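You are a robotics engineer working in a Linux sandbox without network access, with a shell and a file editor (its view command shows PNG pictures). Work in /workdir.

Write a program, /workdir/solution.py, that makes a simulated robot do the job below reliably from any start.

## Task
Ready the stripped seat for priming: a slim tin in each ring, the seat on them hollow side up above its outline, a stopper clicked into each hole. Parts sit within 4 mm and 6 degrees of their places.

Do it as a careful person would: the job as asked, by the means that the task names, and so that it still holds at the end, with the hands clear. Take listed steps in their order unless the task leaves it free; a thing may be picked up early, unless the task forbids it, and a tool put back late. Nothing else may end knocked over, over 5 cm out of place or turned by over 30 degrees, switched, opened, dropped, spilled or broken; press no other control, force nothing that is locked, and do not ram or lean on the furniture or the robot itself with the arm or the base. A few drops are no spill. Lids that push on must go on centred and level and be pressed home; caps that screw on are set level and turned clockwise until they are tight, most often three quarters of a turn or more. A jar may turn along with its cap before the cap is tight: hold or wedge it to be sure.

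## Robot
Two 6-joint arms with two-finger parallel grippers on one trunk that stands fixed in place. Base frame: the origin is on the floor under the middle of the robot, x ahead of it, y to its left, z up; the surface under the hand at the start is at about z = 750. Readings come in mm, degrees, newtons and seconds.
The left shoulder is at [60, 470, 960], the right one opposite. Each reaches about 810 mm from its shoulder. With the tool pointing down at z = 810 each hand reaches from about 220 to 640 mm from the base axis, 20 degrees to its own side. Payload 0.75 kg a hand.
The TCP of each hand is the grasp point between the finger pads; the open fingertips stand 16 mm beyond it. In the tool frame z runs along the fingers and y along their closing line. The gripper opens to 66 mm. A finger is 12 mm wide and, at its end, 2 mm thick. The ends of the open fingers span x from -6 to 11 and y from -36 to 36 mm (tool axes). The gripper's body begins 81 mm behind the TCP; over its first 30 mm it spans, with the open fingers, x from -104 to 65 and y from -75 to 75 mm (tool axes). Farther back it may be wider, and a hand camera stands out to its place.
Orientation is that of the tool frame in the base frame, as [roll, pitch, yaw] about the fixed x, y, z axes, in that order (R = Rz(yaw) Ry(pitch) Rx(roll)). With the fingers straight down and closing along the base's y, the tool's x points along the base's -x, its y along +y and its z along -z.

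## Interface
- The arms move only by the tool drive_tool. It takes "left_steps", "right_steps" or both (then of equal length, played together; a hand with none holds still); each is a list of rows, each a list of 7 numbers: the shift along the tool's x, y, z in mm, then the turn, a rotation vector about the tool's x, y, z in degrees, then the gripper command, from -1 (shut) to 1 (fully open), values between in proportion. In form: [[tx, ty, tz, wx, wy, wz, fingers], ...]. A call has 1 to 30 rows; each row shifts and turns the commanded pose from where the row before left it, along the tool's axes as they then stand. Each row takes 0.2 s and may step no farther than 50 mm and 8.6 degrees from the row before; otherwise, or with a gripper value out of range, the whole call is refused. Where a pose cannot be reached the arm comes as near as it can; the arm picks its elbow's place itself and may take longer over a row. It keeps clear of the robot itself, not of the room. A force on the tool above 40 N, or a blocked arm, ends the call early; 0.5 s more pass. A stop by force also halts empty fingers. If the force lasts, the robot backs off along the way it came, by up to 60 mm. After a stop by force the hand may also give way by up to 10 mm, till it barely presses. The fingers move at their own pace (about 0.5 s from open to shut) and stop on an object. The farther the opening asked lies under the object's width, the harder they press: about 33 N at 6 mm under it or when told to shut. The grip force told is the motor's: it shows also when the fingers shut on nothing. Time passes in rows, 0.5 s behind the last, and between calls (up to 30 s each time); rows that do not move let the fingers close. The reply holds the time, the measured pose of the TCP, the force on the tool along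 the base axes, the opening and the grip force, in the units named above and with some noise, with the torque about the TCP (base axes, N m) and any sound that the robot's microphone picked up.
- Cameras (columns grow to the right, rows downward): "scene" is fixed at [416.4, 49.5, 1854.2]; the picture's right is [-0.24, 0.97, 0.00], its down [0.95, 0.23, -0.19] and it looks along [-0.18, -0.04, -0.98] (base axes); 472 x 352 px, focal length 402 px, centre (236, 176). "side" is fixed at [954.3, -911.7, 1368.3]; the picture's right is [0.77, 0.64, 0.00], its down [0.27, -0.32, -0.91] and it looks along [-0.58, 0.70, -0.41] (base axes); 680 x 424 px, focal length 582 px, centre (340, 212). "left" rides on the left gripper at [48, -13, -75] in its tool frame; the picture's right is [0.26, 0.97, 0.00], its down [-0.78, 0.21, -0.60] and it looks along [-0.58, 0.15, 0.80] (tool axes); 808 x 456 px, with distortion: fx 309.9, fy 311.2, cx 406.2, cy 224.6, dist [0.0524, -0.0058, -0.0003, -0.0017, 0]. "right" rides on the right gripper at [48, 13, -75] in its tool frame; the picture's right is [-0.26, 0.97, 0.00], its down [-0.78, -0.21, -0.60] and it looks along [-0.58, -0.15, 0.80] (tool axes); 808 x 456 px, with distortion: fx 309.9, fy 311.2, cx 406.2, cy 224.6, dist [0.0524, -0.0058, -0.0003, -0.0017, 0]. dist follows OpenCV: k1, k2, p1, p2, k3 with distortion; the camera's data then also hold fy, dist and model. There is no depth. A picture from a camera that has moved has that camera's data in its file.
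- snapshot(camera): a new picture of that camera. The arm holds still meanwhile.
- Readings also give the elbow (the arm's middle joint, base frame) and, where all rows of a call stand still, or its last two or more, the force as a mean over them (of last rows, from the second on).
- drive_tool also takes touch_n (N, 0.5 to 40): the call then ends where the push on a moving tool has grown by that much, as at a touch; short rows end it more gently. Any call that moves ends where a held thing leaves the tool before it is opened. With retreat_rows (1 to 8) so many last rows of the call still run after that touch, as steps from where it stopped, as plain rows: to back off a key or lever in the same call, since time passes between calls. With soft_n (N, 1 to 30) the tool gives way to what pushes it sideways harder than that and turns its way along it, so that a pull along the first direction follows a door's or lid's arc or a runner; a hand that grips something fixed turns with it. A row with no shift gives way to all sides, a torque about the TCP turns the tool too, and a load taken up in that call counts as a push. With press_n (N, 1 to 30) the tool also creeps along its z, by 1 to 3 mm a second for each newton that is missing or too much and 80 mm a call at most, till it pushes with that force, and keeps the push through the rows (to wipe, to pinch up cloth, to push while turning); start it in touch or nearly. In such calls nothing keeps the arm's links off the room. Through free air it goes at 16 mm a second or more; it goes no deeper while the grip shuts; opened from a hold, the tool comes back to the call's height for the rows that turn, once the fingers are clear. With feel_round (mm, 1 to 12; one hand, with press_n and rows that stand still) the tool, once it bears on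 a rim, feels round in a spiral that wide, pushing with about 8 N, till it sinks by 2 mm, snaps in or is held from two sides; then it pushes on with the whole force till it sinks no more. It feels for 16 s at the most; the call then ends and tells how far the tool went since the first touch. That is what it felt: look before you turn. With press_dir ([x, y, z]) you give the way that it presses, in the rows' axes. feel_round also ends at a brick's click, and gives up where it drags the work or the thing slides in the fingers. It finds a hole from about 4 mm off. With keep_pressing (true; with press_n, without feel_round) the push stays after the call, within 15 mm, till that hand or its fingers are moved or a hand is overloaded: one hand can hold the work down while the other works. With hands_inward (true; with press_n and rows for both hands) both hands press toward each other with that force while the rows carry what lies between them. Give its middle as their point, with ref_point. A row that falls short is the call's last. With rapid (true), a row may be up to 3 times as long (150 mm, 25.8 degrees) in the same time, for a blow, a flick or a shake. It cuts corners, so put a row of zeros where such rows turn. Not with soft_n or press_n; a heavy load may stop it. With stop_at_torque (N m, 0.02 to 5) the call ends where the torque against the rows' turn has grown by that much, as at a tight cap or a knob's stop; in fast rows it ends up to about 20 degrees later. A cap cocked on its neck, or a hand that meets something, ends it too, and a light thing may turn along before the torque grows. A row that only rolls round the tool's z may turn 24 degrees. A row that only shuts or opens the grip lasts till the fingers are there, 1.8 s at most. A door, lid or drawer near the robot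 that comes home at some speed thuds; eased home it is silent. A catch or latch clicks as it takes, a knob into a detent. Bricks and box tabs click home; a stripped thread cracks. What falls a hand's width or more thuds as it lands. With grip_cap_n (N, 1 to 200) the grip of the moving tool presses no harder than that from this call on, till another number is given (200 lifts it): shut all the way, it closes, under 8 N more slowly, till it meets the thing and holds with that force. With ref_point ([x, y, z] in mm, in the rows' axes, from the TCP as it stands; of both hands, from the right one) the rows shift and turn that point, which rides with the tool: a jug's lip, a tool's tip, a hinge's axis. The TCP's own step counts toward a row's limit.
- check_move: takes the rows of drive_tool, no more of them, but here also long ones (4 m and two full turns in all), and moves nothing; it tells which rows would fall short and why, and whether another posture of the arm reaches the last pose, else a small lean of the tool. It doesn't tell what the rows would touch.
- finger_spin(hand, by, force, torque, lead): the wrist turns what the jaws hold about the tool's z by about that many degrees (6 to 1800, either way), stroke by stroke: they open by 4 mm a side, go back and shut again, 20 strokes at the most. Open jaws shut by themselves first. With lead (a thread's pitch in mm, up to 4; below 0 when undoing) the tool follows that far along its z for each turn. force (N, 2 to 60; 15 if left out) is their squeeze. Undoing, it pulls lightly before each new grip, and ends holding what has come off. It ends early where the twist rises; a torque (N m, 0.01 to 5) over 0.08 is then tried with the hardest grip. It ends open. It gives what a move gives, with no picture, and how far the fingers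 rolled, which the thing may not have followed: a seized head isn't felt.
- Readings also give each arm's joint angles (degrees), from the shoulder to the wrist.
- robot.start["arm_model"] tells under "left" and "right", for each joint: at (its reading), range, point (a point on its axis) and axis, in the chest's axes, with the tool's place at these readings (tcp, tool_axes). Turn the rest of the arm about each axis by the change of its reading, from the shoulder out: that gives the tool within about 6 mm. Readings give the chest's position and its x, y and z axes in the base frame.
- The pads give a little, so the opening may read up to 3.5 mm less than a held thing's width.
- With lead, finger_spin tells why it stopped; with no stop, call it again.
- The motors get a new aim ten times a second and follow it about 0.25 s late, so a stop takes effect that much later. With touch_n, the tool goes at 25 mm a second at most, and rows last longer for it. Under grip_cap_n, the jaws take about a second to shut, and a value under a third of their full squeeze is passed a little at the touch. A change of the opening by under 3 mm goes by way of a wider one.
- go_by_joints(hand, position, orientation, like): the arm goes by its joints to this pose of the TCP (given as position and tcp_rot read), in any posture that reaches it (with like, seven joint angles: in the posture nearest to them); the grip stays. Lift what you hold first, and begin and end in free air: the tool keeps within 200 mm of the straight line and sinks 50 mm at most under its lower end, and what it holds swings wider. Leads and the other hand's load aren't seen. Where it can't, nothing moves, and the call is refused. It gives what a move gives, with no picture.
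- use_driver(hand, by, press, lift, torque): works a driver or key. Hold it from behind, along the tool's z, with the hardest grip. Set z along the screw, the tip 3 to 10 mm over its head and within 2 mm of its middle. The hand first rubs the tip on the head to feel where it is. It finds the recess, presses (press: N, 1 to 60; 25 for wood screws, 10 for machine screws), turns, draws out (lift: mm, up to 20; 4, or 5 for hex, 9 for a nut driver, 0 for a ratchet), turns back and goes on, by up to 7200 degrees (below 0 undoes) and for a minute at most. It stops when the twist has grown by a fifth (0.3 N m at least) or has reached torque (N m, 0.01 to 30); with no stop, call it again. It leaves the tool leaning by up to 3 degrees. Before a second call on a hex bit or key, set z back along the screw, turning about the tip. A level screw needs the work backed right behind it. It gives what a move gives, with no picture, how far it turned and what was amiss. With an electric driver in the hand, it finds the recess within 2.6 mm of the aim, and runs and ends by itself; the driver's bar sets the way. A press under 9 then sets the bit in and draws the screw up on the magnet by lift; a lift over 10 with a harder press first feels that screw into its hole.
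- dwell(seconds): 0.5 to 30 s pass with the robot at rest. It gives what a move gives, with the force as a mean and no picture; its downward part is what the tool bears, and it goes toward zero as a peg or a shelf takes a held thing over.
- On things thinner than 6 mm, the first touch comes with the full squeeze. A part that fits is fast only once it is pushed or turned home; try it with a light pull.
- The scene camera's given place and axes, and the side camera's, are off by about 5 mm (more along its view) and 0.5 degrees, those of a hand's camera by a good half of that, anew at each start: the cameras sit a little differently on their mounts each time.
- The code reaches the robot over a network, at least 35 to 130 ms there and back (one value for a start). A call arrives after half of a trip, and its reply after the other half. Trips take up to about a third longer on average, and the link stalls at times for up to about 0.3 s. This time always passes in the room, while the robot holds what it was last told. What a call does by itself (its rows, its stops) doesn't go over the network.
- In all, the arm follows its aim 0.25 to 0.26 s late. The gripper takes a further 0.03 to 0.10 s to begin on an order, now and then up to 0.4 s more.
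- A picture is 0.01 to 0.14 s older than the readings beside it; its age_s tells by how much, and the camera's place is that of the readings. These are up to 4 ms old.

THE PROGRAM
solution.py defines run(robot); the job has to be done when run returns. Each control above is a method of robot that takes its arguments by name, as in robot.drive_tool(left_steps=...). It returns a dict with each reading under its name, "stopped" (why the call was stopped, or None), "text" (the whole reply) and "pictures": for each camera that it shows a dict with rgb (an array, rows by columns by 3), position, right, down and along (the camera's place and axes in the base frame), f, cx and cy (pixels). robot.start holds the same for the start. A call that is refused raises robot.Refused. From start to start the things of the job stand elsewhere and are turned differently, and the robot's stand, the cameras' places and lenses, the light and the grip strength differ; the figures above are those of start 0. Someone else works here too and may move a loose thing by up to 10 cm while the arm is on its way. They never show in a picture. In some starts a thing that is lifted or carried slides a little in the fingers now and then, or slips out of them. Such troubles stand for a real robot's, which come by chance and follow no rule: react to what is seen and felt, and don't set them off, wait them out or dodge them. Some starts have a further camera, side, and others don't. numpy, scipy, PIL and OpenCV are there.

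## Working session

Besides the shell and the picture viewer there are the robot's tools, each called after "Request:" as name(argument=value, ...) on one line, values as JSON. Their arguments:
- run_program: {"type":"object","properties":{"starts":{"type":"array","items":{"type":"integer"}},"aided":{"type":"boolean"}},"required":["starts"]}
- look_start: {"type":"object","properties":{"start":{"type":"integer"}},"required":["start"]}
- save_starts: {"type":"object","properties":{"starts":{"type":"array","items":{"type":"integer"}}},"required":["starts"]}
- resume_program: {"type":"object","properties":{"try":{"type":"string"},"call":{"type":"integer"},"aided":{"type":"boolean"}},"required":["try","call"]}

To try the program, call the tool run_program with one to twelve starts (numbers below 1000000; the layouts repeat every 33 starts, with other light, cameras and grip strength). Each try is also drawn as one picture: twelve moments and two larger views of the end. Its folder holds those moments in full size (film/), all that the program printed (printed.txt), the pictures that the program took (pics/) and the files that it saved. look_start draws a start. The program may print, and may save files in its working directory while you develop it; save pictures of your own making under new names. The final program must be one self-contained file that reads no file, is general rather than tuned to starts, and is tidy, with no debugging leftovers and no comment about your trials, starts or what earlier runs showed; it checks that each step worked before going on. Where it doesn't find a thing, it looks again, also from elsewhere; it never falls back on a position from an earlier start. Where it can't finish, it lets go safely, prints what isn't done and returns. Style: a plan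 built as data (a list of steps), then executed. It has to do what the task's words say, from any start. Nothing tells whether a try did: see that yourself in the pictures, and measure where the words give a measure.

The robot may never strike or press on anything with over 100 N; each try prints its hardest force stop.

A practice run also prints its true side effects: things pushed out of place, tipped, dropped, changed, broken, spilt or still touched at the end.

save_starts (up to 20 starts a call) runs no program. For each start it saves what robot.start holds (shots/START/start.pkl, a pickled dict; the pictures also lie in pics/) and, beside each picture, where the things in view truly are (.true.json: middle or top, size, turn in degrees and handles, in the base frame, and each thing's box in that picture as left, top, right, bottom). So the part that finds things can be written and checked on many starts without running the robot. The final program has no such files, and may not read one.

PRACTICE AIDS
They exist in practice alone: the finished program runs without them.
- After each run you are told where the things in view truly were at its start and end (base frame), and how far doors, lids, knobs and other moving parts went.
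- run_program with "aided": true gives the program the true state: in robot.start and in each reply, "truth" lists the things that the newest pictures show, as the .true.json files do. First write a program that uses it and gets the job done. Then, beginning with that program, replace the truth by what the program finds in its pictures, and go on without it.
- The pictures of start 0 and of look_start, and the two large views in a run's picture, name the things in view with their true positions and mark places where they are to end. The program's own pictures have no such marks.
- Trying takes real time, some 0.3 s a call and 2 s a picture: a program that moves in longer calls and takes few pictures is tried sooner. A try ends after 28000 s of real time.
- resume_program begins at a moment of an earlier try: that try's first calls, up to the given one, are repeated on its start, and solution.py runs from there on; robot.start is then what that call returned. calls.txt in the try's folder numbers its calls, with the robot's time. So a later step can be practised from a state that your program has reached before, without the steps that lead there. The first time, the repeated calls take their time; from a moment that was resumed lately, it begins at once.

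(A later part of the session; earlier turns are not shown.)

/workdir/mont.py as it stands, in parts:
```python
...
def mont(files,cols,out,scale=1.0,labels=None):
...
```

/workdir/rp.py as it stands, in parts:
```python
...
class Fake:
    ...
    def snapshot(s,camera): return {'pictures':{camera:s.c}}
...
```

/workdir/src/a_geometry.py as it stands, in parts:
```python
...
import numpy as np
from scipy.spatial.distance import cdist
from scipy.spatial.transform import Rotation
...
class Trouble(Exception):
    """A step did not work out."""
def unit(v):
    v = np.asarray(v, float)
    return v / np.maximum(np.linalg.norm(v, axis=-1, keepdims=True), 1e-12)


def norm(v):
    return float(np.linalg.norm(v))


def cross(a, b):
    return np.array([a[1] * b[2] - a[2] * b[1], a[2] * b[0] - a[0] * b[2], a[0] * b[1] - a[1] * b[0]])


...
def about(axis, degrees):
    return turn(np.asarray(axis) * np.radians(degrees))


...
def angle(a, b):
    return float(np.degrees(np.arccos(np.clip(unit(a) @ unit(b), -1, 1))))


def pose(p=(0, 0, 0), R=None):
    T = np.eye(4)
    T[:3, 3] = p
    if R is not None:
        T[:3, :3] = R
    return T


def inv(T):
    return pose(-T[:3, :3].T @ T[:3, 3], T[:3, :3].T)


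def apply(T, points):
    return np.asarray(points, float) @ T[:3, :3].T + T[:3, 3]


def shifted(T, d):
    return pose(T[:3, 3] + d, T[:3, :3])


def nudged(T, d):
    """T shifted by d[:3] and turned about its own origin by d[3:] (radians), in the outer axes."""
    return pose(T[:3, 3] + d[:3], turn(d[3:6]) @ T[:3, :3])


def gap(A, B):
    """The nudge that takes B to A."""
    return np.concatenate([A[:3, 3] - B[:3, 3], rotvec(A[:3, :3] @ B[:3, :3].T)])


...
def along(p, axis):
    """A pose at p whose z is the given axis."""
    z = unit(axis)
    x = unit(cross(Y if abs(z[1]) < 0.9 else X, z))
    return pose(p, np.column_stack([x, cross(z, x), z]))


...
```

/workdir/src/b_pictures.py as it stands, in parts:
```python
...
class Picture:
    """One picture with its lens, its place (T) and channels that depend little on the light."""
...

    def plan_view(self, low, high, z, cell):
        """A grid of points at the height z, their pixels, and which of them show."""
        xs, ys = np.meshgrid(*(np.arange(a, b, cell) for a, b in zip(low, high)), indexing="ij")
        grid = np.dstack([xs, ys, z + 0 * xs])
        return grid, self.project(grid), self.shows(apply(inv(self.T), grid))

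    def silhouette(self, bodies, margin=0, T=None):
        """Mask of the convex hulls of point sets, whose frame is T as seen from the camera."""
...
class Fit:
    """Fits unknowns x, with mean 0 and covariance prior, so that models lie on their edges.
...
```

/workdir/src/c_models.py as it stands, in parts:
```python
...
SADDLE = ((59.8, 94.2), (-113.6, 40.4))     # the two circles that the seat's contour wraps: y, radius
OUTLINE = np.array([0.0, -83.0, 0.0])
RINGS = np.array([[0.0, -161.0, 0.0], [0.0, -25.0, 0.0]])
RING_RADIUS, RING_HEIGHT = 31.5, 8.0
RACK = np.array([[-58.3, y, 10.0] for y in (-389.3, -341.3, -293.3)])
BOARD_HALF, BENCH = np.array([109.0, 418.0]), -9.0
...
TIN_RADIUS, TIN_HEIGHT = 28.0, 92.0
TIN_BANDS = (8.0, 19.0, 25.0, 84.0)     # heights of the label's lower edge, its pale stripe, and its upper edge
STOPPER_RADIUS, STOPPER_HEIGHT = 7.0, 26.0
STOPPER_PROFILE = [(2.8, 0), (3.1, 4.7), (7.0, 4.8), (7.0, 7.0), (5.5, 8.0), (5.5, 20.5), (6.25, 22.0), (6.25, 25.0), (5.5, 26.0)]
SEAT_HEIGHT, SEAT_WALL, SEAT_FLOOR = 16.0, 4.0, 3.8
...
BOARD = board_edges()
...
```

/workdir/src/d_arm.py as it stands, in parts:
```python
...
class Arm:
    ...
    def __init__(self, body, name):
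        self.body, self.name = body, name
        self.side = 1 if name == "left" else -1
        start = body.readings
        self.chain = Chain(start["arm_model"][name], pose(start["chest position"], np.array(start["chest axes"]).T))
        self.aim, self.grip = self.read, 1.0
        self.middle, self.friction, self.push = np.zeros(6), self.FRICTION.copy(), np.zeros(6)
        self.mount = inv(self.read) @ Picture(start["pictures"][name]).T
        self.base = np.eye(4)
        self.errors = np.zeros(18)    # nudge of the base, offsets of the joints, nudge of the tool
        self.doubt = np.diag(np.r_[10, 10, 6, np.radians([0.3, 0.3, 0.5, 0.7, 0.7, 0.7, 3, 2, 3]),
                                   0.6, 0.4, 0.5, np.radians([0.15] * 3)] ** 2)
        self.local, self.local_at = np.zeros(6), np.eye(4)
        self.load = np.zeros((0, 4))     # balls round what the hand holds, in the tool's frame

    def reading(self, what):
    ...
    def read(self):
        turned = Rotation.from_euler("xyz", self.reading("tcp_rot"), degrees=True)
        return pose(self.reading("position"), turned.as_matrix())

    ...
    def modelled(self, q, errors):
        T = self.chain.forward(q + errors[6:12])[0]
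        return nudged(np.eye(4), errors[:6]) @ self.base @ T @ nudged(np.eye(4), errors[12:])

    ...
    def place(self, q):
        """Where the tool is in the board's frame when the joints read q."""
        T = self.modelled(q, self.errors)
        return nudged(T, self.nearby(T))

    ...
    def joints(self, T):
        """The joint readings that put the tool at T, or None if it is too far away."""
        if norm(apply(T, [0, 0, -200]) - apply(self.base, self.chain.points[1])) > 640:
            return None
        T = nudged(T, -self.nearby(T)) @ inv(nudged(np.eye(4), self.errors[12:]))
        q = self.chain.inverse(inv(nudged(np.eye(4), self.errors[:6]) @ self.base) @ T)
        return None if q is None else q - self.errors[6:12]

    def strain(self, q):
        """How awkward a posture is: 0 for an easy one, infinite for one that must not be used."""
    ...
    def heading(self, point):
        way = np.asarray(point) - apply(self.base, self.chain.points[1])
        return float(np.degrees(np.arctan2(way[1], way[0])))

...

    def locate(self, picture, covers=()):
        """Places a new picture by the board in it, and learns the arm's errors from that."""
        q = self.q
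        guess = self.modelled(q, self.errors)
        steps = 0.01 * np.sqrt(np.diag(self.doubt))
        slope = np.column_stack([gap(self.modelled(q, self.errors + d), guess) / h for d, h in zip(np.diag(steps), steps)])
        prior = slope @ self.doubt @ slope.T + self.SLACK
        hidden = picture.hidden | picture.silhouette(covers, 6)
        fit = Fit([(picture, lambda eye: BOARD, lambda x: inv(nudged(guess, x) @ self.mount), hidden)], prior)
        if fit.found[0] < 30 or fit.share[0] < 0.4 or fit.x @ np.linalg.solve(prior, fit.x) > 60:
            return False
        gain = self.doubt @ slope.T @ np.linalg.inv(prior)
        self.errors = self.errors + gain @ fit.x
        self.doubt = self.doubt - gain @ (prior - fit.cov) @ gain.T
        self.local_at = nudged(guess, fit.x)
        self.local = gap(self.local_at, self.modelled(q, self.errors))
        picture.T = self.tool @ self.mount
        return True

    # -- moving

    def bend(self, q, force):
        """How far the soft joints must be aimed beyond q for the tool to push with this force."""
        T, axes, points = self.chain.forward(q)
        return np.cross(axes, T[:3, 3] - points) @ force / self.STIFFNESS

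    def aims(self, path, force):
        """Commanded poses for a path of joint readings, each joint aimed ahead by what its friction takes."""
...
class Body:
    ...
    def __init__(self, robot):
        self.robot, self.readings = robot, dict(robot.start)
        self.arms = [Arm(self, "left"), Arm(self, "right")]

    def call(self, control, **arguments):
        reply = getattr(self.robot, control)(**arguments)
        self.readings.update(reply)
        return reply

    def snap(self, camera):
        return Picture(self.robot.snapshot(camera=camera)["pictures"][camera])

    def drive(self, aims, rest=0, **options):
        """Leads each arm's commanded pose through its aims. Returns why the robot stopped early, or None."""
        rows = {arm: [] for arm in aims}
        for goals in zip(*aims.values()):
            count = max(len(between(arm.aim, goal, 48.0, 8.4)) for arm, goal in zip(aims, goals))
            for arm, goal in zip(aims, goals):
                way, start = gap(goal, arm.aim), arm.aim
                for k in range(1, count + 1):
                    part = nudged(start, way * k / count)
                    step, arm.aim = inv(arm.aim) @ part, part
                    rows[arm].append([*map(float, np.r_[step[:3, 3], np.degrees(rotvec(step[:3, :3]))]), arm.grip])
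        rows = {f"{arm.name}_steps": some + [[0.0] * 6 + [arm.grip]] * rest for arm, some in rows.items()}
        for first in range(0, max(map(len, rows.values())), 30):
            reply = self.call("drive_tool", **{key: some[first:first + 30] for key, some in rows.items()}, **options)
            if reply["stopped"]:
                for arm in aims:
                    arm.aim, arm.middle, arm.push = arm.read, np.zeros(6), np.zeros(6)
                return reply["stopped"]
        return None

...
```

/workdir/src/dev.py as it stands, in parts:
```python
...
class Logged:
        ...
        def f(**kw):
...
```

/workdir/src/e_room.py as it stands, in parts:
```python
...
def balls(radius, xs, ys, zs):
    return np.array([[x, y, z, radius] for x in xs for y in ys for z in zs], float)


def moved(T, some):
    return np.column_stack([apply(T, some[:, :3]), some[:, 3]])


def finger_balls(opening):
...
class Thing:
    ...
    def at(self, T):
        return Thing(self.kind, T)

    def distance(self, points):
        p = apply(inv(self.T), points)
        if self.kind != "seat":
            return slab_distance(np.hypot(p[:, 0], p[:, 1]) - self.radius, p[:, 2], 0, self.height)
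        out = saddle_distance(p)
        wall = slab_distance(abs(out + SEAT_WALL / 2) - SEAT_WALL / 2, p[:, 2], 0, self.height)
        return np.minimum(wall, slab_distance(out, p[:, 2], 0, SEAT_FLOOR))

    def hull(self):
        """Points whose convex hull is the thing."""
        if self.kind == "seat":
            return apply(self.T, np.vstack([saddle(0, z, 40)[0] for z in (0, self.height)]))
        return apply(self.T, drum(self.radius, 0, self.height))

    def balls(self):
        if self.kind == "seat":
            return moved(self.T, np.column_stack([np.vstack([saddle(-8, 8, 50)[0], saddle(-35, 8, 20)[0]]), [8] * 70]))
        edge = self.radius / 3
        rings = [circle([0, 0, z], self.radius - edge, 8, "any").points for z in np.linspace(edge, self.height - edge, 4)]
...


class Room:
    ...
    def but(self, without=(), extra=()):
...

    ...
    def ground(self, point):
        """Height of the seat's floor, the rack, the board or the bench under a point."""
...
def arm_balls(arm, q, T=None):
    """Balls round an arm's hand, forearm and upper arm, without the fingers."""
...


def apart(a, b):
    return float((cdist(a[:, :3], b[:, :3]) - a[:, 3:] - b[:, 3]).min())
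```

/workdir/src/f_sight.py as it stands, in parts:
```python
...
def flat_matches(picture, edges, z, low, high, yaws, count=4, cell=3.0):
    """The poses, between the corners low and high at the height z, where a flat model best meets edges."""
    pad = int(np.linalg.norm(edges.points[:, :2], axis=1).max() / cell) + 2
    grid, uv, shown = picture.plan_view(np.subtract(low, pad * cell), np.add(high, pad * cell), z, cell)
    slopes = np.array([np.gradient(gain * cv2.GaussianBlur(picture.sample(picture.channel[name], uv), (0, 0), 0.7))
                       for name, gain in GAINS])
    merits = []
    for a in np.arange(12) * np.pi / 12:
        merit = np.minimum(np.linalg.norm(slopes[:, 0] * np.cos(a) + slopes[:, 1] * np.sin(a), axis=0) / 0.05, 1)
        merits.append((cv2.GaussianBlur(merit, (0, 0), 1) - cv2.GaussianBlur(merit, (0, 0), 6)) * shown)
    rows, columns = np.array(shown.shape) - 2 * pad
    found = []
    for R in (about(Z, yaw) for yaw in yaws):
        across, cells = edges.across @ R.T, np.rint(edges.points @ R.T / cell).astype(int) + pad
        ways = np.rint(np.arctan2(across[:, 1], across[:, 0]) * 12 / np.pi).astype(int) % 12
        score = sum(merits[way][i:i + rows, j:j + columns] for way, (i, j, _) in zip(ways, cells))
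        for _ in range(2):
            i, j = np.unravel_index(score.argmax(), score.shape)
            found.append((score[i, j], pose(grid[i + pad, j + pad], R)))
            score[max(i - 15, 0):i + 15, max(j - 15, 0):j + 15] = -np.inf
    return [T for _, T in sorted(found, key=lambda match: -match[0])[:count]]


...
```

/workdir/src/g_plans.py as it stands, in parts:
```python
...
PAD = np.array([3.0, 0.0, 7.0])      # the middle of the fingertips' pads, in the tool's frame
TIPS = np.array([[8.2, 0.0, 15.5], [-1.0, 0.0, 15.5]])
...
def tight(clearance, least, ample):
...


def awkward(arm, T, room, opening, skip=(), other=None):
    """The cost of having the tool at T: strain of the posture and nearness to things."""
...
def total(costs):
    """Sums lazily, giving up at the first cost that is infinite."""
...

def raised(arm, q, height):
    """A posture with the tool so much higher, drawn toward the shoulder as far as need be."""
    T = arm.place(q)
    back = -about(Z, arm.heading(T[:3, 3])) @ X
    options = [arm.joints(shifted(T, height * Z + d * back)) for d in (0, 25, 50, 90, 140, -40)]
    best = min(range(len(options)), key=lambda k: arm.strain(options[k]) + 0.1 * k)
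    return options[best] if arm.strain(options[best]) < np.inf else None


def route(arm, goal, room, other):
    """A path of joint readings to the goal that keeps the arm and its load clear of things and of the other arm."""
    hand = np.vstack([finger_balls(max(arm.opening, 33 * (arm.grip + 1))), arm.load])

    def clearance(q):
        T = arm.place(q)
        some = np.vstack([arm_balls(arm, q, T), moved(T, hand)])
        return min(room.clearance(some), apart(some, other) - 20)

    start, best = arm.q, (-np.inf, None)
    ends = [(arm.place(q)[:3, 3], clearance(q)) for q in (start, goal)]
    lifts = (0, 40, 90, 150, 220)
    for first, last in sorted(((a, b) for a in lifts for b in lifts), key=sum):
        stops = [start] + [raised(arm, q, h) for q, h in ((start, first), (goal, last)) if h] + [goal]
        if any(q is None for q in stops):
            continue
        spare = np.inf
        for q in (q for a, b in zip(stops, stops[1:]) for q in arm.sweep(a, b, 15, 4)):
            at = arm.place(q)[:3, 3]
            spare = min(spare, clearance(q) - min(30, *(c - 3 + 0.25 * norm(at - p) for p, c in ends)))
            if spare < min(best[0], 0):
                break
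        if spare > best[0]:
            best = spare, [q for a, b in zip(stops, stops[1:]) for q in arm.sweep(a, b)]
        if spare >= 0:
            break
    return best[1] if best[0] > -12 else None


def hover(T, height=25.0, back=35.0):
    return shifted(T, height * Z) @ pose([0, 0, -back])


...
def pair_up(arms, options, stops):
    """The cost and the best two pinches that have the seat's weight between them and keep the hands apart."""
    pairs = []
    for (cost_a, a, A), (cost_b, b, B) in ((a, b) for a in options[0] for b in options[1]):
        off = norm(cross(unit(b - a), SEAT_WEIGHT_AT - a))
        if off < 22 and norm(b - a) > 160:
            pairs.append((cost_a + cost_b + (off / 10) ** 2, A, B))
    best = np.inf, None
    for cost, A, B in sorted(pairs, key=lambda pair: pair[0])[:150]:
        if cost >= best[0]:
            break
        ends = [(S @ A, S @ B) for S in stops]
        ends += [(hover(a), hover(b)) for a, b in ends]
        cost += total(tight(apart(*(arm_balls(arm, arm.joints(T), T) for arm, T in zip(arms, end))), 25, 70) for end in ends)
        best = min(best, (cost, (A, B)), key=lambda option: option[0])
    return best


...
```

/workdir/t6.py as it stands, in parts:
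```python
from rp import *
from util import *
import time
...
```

```bash
cd /workdir
python - <<'E'
s=open('src/c_models.py').read()
s=s.replace("OUTLINE = np.array([0.0, -83.0, 0.0])","OUTLINE = np.array([0.0, -85.0, 0.0])").replace("[[0.0, -161.0, 0.0], [0.0, -25.0, 0.0]]","[[0.0, -163.0, 0.0], [0.0, -27.0, 0.0]]").replace("(-389.3, -341.3, -293.3)","(-391.3, -343.3, -295.3)")
s=s.replace("STOPPER_RADIUS, STOPPER_HEIGHT = 7.0, 26.0","STOPPER_RADIUS, STOPPER_HEIGHT, STEM = 7.0, 26.0, 4.7")
open('src/c_models.py','w').write(s)

s=open('src/d_arm.py').read()
old=s[s.index('    def locate(self'):s.index('    # -- moving')]
new='''    def locate(self, picture, covers=(), seat=None, unsure=None):
        """Places a new picture by the board in it, and learns the arm's errors from that.

        A seat, whose pose has the covariance unsure, is fitted along. Returns the fit, or None if it failed.
        """
        q = self.q
        guess = self.modelled(q, self.errors)
        steps = 0.01 * np.sqrt(np.diag(self.doubt))
        slope = np.column_stack([gap(self.modelled(q, self.errors + d), guess) / h for d, h in zip(np.diag(steps), steps)])
        prior = slope @ self.doubt @ slope.T + self.SLACK
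        hidden = picture.hidden | picture.silhouette(covers, 6)

        def seen(x):
            return inv(nudged(guess, x) @ self.mount)

        if seat is None:
            fit = Fit([(picture, lambda eye: BOARD, seen, hidden)], prior)
        else:
            fit = Fit([(picture, lambda eye: BOARD, seen, hidden | picture.silhouette([seat.hull()], 8)),
                       (picture, seat_edges, lambda x: seen(x) @ nudged(seat.T, x[6:]), hidden)], block_diag(prior, unsure))
        x, cov = fit.x[:6], fit.cov[:6, :6]
        if fit.found[-1] < 30 or fit.share[-1] < 0.4 or x @ np.linalg.solve(prior, x) > 60:
            return None
        gain = self.doubt @ slope.T @ np.linalg.inv(prior)
        self.errors = self.errors + gain @ x
        self.doubt = self.doubt - gain @ (prior - cov) @ gain.T
        self.local_at = nudged(guess, x)
        self.local = gap(self.local_at, self.modelled(q, self.errors))
        picture.T = self.tool @ self.mount
        return fit

'''
s=s.replace(old,new)
s=s.replace('''        self.load = np.zeros((0, 4))     # balls round what the hand holds, in the tool's frame
''','''        self.held = None     # the tin or stopper in the hand, in the tool's frame
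''')
s=s.replace('''        self.robot, self.readings = robot, dict(robot.start)
''','''        self.robot, self.readings, self.sounds = robot, dict(robot.start), ""
''')
s=s.replace('''        reply = getattr(self.robot, control)(**arguments)
        self.readings.update(reply)
        return reply
''','''        try:
            reply = getattr(self.robot, control)(**arguments)
        except self.robot.Refused as refusal:
            for arm in self.arms:
                arm.anchor()
            raise Trouble(str(refusal)) from None
        self.readings.update(reply)
        self.sounds += str(reply.get("heard") or "")
        return reply
''')
s=s.replace('''Picture(self.robot.snapshot(camera=camera)["pictures"][camera])''','''Picture(self.call("snapshot", camera=camera)["pictures"][camera])''')
s=s.replace('''                    arm.aim, arm.middle, arm.push = arm.read, np.zeros(6), np.zeros(6)
''','''                    arm.anchor()
''')
s=s.replace('''    def bend(self''','''    def anchor(self):
        """After a stop the commanded pose starts anew from where the tool is."""
        self.aim, self.middle, self.push = self.read, np.zeros(6), np.zeros(6)

    def bend(self''')
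s=s.replace("np.r_[10, 10, 6, np.radians([0.3, 0.3, 0.5,","np.r_[11, 11, 6, np.radians([0.3, 0.3, 0.8,")
open('src/d_arm.py','w').write(s)
s=open('src/a_geometry.py').read()
s=s.replace("from scipy.spatial.distance","from scipy.linalg import block_diag\nfrom scipy.spatial.distance");open('src/a_geometry.py','w').write(s)

s=open('src/e_room.py').read()
s=s.replace('''def apart(a, b)''','''def bulk(arm, q=None, opening=None):
    """Balls round a whole arm with its fingers and what they hold."""
    q = arm.q if q is None else q
    T = arm.place(q)
    fingers = finger_balls(max(arm.opening, 33 * (arm.grip + 1)) if opening is None else opening)
    return np.vstack([arm_balls(arm, q, T), moved(T, fingers)] + ([moved(T, arm.held.balls())] if arm.held else []))


def apart(a, b)''')
open('src/e_room.py','w').write(s)

s=open('src/g_plans.py').read()
s=s.replace('''    hand = np.vstack([finger_balls(max(arm.opening, 33 * (arm.grip + 1))), arm.load])

    def clearance(q):
        T = arm.place(q)
        some = np.vstack([arm_balls(arm, q, T), moved(T, hand)])
''','''    def clearance(q):
        some = bulk(arm, q)
''')
s=s.replace('''def raised(arm''','''def cheapest(options, more):
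    """The best of the options (cost, item) when more(item) is added to each cost."""
    best = np.inf, None
    for cost, item in sorted(options, key=lambda option: option[0]):
        if cost < best[0]:
            best = min(best, (cost + more(item), item), key=lambda option: option[0])
    return best


def raised(arm''')
s=s.replace('''    best = np.inf, None
    for cost, A, B in sorted(pairs, key=lambda pair: pair[0])[:150]:
        if cost >= best[0]:
            break
        ends = [(S @ A, S @ B) for S in stops]
        ends += [(hover(a), hover(b)) for a, b in ends]
        cost += total(tight(apart(*(arm_balls(arm, arm.joints(T), T) for arm, T in zip(arms, end))), 25, 70) for end in ends)
        best = min(best, (cost, (A, B)), key=lambda option: option[0])
    return best
''','''
    def crowding(pair):
        ends = [[S @ G for G in pair] for S in stops]
        ends += [[hover(T) for T in end] for end in ends]
        return total(tight(apart(*(arm_balls(arm, arm.joints(T), T) for arm, T in zip(arms, end))), 25, 70) for end in ends)

    return cheapest(sorted(pairs, key=lambda pair: pair[0])[:150], crowding)
''').replace("(off / 10) ** 2, A, B))","(off / 10) ** 2, (A, B)))")
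s=s.replace('''def hover(T''','''def sideways(arm, T):
    """A small cost for a hand that is not turned the way its arm reaches."""
    ahead = about(Z, arm.heading(T[:3, 3])) @ X
    return angle(cross(T[:3, 1], Z), ahead) / 150


def plan_view(arm, target, distance, room, lean=0, yaw=0):
    """The cost and a pose for a free view of the target, leaning and turned from the arm's way about as asked."""
    options = []
    for more_yaw, its_lean in ((a, b) for a in range(-90, 91, 15) for b in (-12, 0, 12, 24, 36, 48)):
        R = tool_down(arm.heading(target) + more_yaw, its_lean)
        T = pose(target - R @ (distance * unit([-0.22, 0, 1]) + arm.mount[:3, 3]), R)
        options.append((arm.strain(arm.joints(T)) + abs(more_yaw - yaw) / 120 + abs(its_lean - lean) / 30, T))

    def hindrance(T):
        sight = np.linspace(target, apply(T, arm.mount[:3, 3]), 16)
        hiding = sum(t.distance(sight).min() < 12 and t.distance(sight[:1])[0] > 12 for t in room.things if t.kind != "stopper")
        return awkward(arm, T, room, 66) + tight(room.clearance(moved(T, finger_balls(66))), 12, 30) + 4 * hiding

    return cheapest(options, hindrance)


# -- tins and stoppers

OPENING = {"tin": 66.0, "stopper": 32.0}
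APPROACH = {"tin": 75.0, "stopper": 45.0}
LEANS = [way * lean for lean in (12, 24, 34, 41, 46, 50, 70, 90, 110) for way in (1, -1)] + [0]


def backed(T, distance):
    return T @ pose([0, 0, -distance])


def upright_at(foot):
    return [pose(foot, about(Z, spin)) for spin in range(0, 360, 15)]


def grasps(thing, lean, room):
    """Tool poses that hold a tin or stopper across its axis, with the fingers leaning so far from that axis."""
    up = thing.T[2, :3]
    spins = range(0, 360, 15) if thing.tilt < 45 else np.degrees(np.arctan2(up[1], up[0])) + np.array([0, 180])
    for R in (tool_down(spin, lean) for spin in spins):
        height = 64.0 if thing.kind == "tin" else 8.5 - ((TIPS - PAD) @ R.T)[:, 2].min()
        G = thing.T @ pose(height * Z - R @ PAD, R)
        if G[2, 2] < -0.58:
            floor = thing.hull()[:, 2].min()
            yield shifted(G, max(floor + 1.8 - apply(G, TIPS)[:, 2].min(), 0) * Z)


def station_cost(arm, T, thing, room, other=None):
    """The cost of taking up or setting down a thing with the tool at T; the room is without that thing."""
    opening, lifted = OPENING[thing.kind], shifted(T, 40 * Z)
    return total(awkward(arm, P, room, opening, other=other) / 2 for P in (T, backed(T, APPROACH[thing.kind]), lifted))


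def posture_costs(arm, poses):
    return [(arm.strain(arm.joints(T)) + sideways(arm, T), T) for T in poses]


def plan_setting(arm, held, goals, room):
    """The cost and the tool's pose for setting down the held thing in one of the goal poses."""
    poses = [T for T in (goal @ inv(held.T) for goal in goals) if T[2, 2] < -0.55]
    return cheapest(posture_costs(arm, poses), lambda T: station_cost(arm, T, held, room))


def plan_taking(arms, things, room, use):
    """The cost, and the arm, thing and tool pose, for taking up one of the things; use(arm, held) is the cost after that."""
    options = []
    for arm, thing, lean in ((arm, thing, lean) for arm in arms for thing in things for lean in LEANS):
        rest = room.but([thing])
        cost, G = cheapest(posture_costs(arm, grasps(thing, lean, room)), lambda T: station_cost(arm, T, thing, rest))
        options.append((cost + abs(lean) / 80 + 0.4 * (lean < 0), (arm, thing, G)))
    return cheapest(options, lambda way: use(way[0], way[1].at(inv(way[2]) @ way[1].T)))


def free_spots(room, thing):
    """Flat places to the right of the outline with room for the thing, the best first."""
    rest, spots = room.but([thing]), []
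    for spot in (np.array([x, y, 0.0]) for x in range(-90, 91, 15) for y in range(-560, -270, 15)):
        heights = {room.ground(spot + (thing.radius + 14) * way) for way in (X, -X, Y, -Y)}
        if len(heights) == 1 and max(heights) <= 0:
            spot[2] = max(heights)
            near = min([t.distance(spot[None] + 10 * Z)[0] - 25 * (t.kind == "tin") for t in rest.things] + [99]) - thing.radius
            spots.append((3 * tight(near, 25, 55) + norm(spot - [10, -330, 0]) / 100, spot))
    return [spot for cost, spot in sorted(spots, key=lambda option: option[0]) if cost < np.inf]


def presses(arm, hole, room):
    """Poses of the shut fingertips on the seat's floor that keep it from tipping under a push at the hole."""
    options = []
    x = -15 * np.sign(hole[0]) * (abs(hole[0]) > 30)
    for y, lean, yaw in ((y, lean, yaw) for y in (-150, -110, -70, -30) for lean in (0, 16, 30, 42, 50) for yaw in range(-60, 61, 20)):
        point = np.array([x, y, TIN_HEIGHT + SEAT_FLOOR])
        R = tool_down(arm.heading(point) + yaw, lean)
        T = pose(point - min(TIPS @ R.T, key=lambda tip: tip[2]), R)
        cost = total(awkward(arm, P, room, 0) / 2 for P in (shifted(T, 8 * Z), hover(T)))
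        if cost < np.inf:
            options.append((cost + lean / 80 + abs(yaw) / 150, (T, bulk(arm, arm.joints(T), 0))))
    return options


def plan_insertion(arm, held, hole, room, holders):
    """The cost and the tool's poses for pushing the held stopper into the hole, and for the other hand on the seat."""
    def holder_for(T):
        ends = np.vstack([arm_balls(arm, arm.joints(P), P) for P in (T, shifted(T, 40 * Z), backed(T, APPROACH["stopper"]))])
        return cheapest(holders, lambda holder: tight(apart(ends, holder[1]), 16, 50))

    def rest(T):
        cost = station_cost(arm, T, held, room)
        return cost if cost == np.inf else cost + holder_for(T)[0]

    cost, T = cheapest(posture_costs(arm, [goal @ inv(held.T) for goal in upright_at(hole - STEM * Z)]), rest)
    return (cost, T, holder_for(T)[1][0]) if cost < np.inf else (cost, None, None)


# -- the seat

def hover(T''')
open('src/g_plans.py','w').write(s)
s=open('src/b_pictures.py').read().replace('def plan_view','def level_grid');open('src/b_pictures.py','w').write(s)
s=open('src/f_sight.py').read().replace('picture.plan_view','picture.level_grid');open('src/f_sight.py','w').write(s)
E
./build.sh /dev/null; cat t3.py; python - <<'E'
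import cv2
from mont import mont
mont(['shots/12/pics/'+f for f in sorted(__import__('os').listdir('shots/12/pics')) if f.endswith('side.png')]+['shots/15/pics/'+f for f in sorted(__import__('os').listdir('shots/15/pics')) if f.endswith('side.png')]+['shots/8/pics/'+f for f in sorted(__import__('os').listdir('shots/8/pics')) if f.endswith('side.png')]+['shots/20/pics/'+f for f in sorted(__import__('os').listdir('shots/20/pics')) if f.endswith('side.png')],2,'v/a.png',1)
E
```

```text
from rp import *
from util import start,truth
import time
class F: pass
seen=set()
for s in range(33):
    T=truth(s);b=np.array([t for t in T if t['name']=='spraying board'][0]['centre'])
    th=[t for t in true_things({'truth':T},b) if t.kind=='seat'];seat=th[0]
    rev=abs(yaw_of(seat.T))>90
    if tuple(b) in seen: continue
    f=F();f.start=start(s);body=Body(f)
    for a in body.arms:a.base=pose(-b)
    room=Room(pose(-b),[Thing('tin',pose(r)) for r in RINGS]+[seat]);t0=time.time()
    if tuple(b) not in seen:
        try:S,c=plan_pick_up_place(body.arms,room,seat)
        except Trouble as e:print(s,b,e);continue
    else: S,c=cleared(-20,100,-15,room,seat),0
    seen.add(tuple(b));t1=time.time()
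    c,G=plan_carry(body.arms,room,seat,[S])[0]
    print(s,b[:2],'pick',apply(S,SEAT_WEIGHT_AT)[:2],round(yaw_of(S)),round(c,1),[(g[:2,3].round(),round(angle(g[:3,2],-Z))) for g in G],round(t1-t0,1))
```

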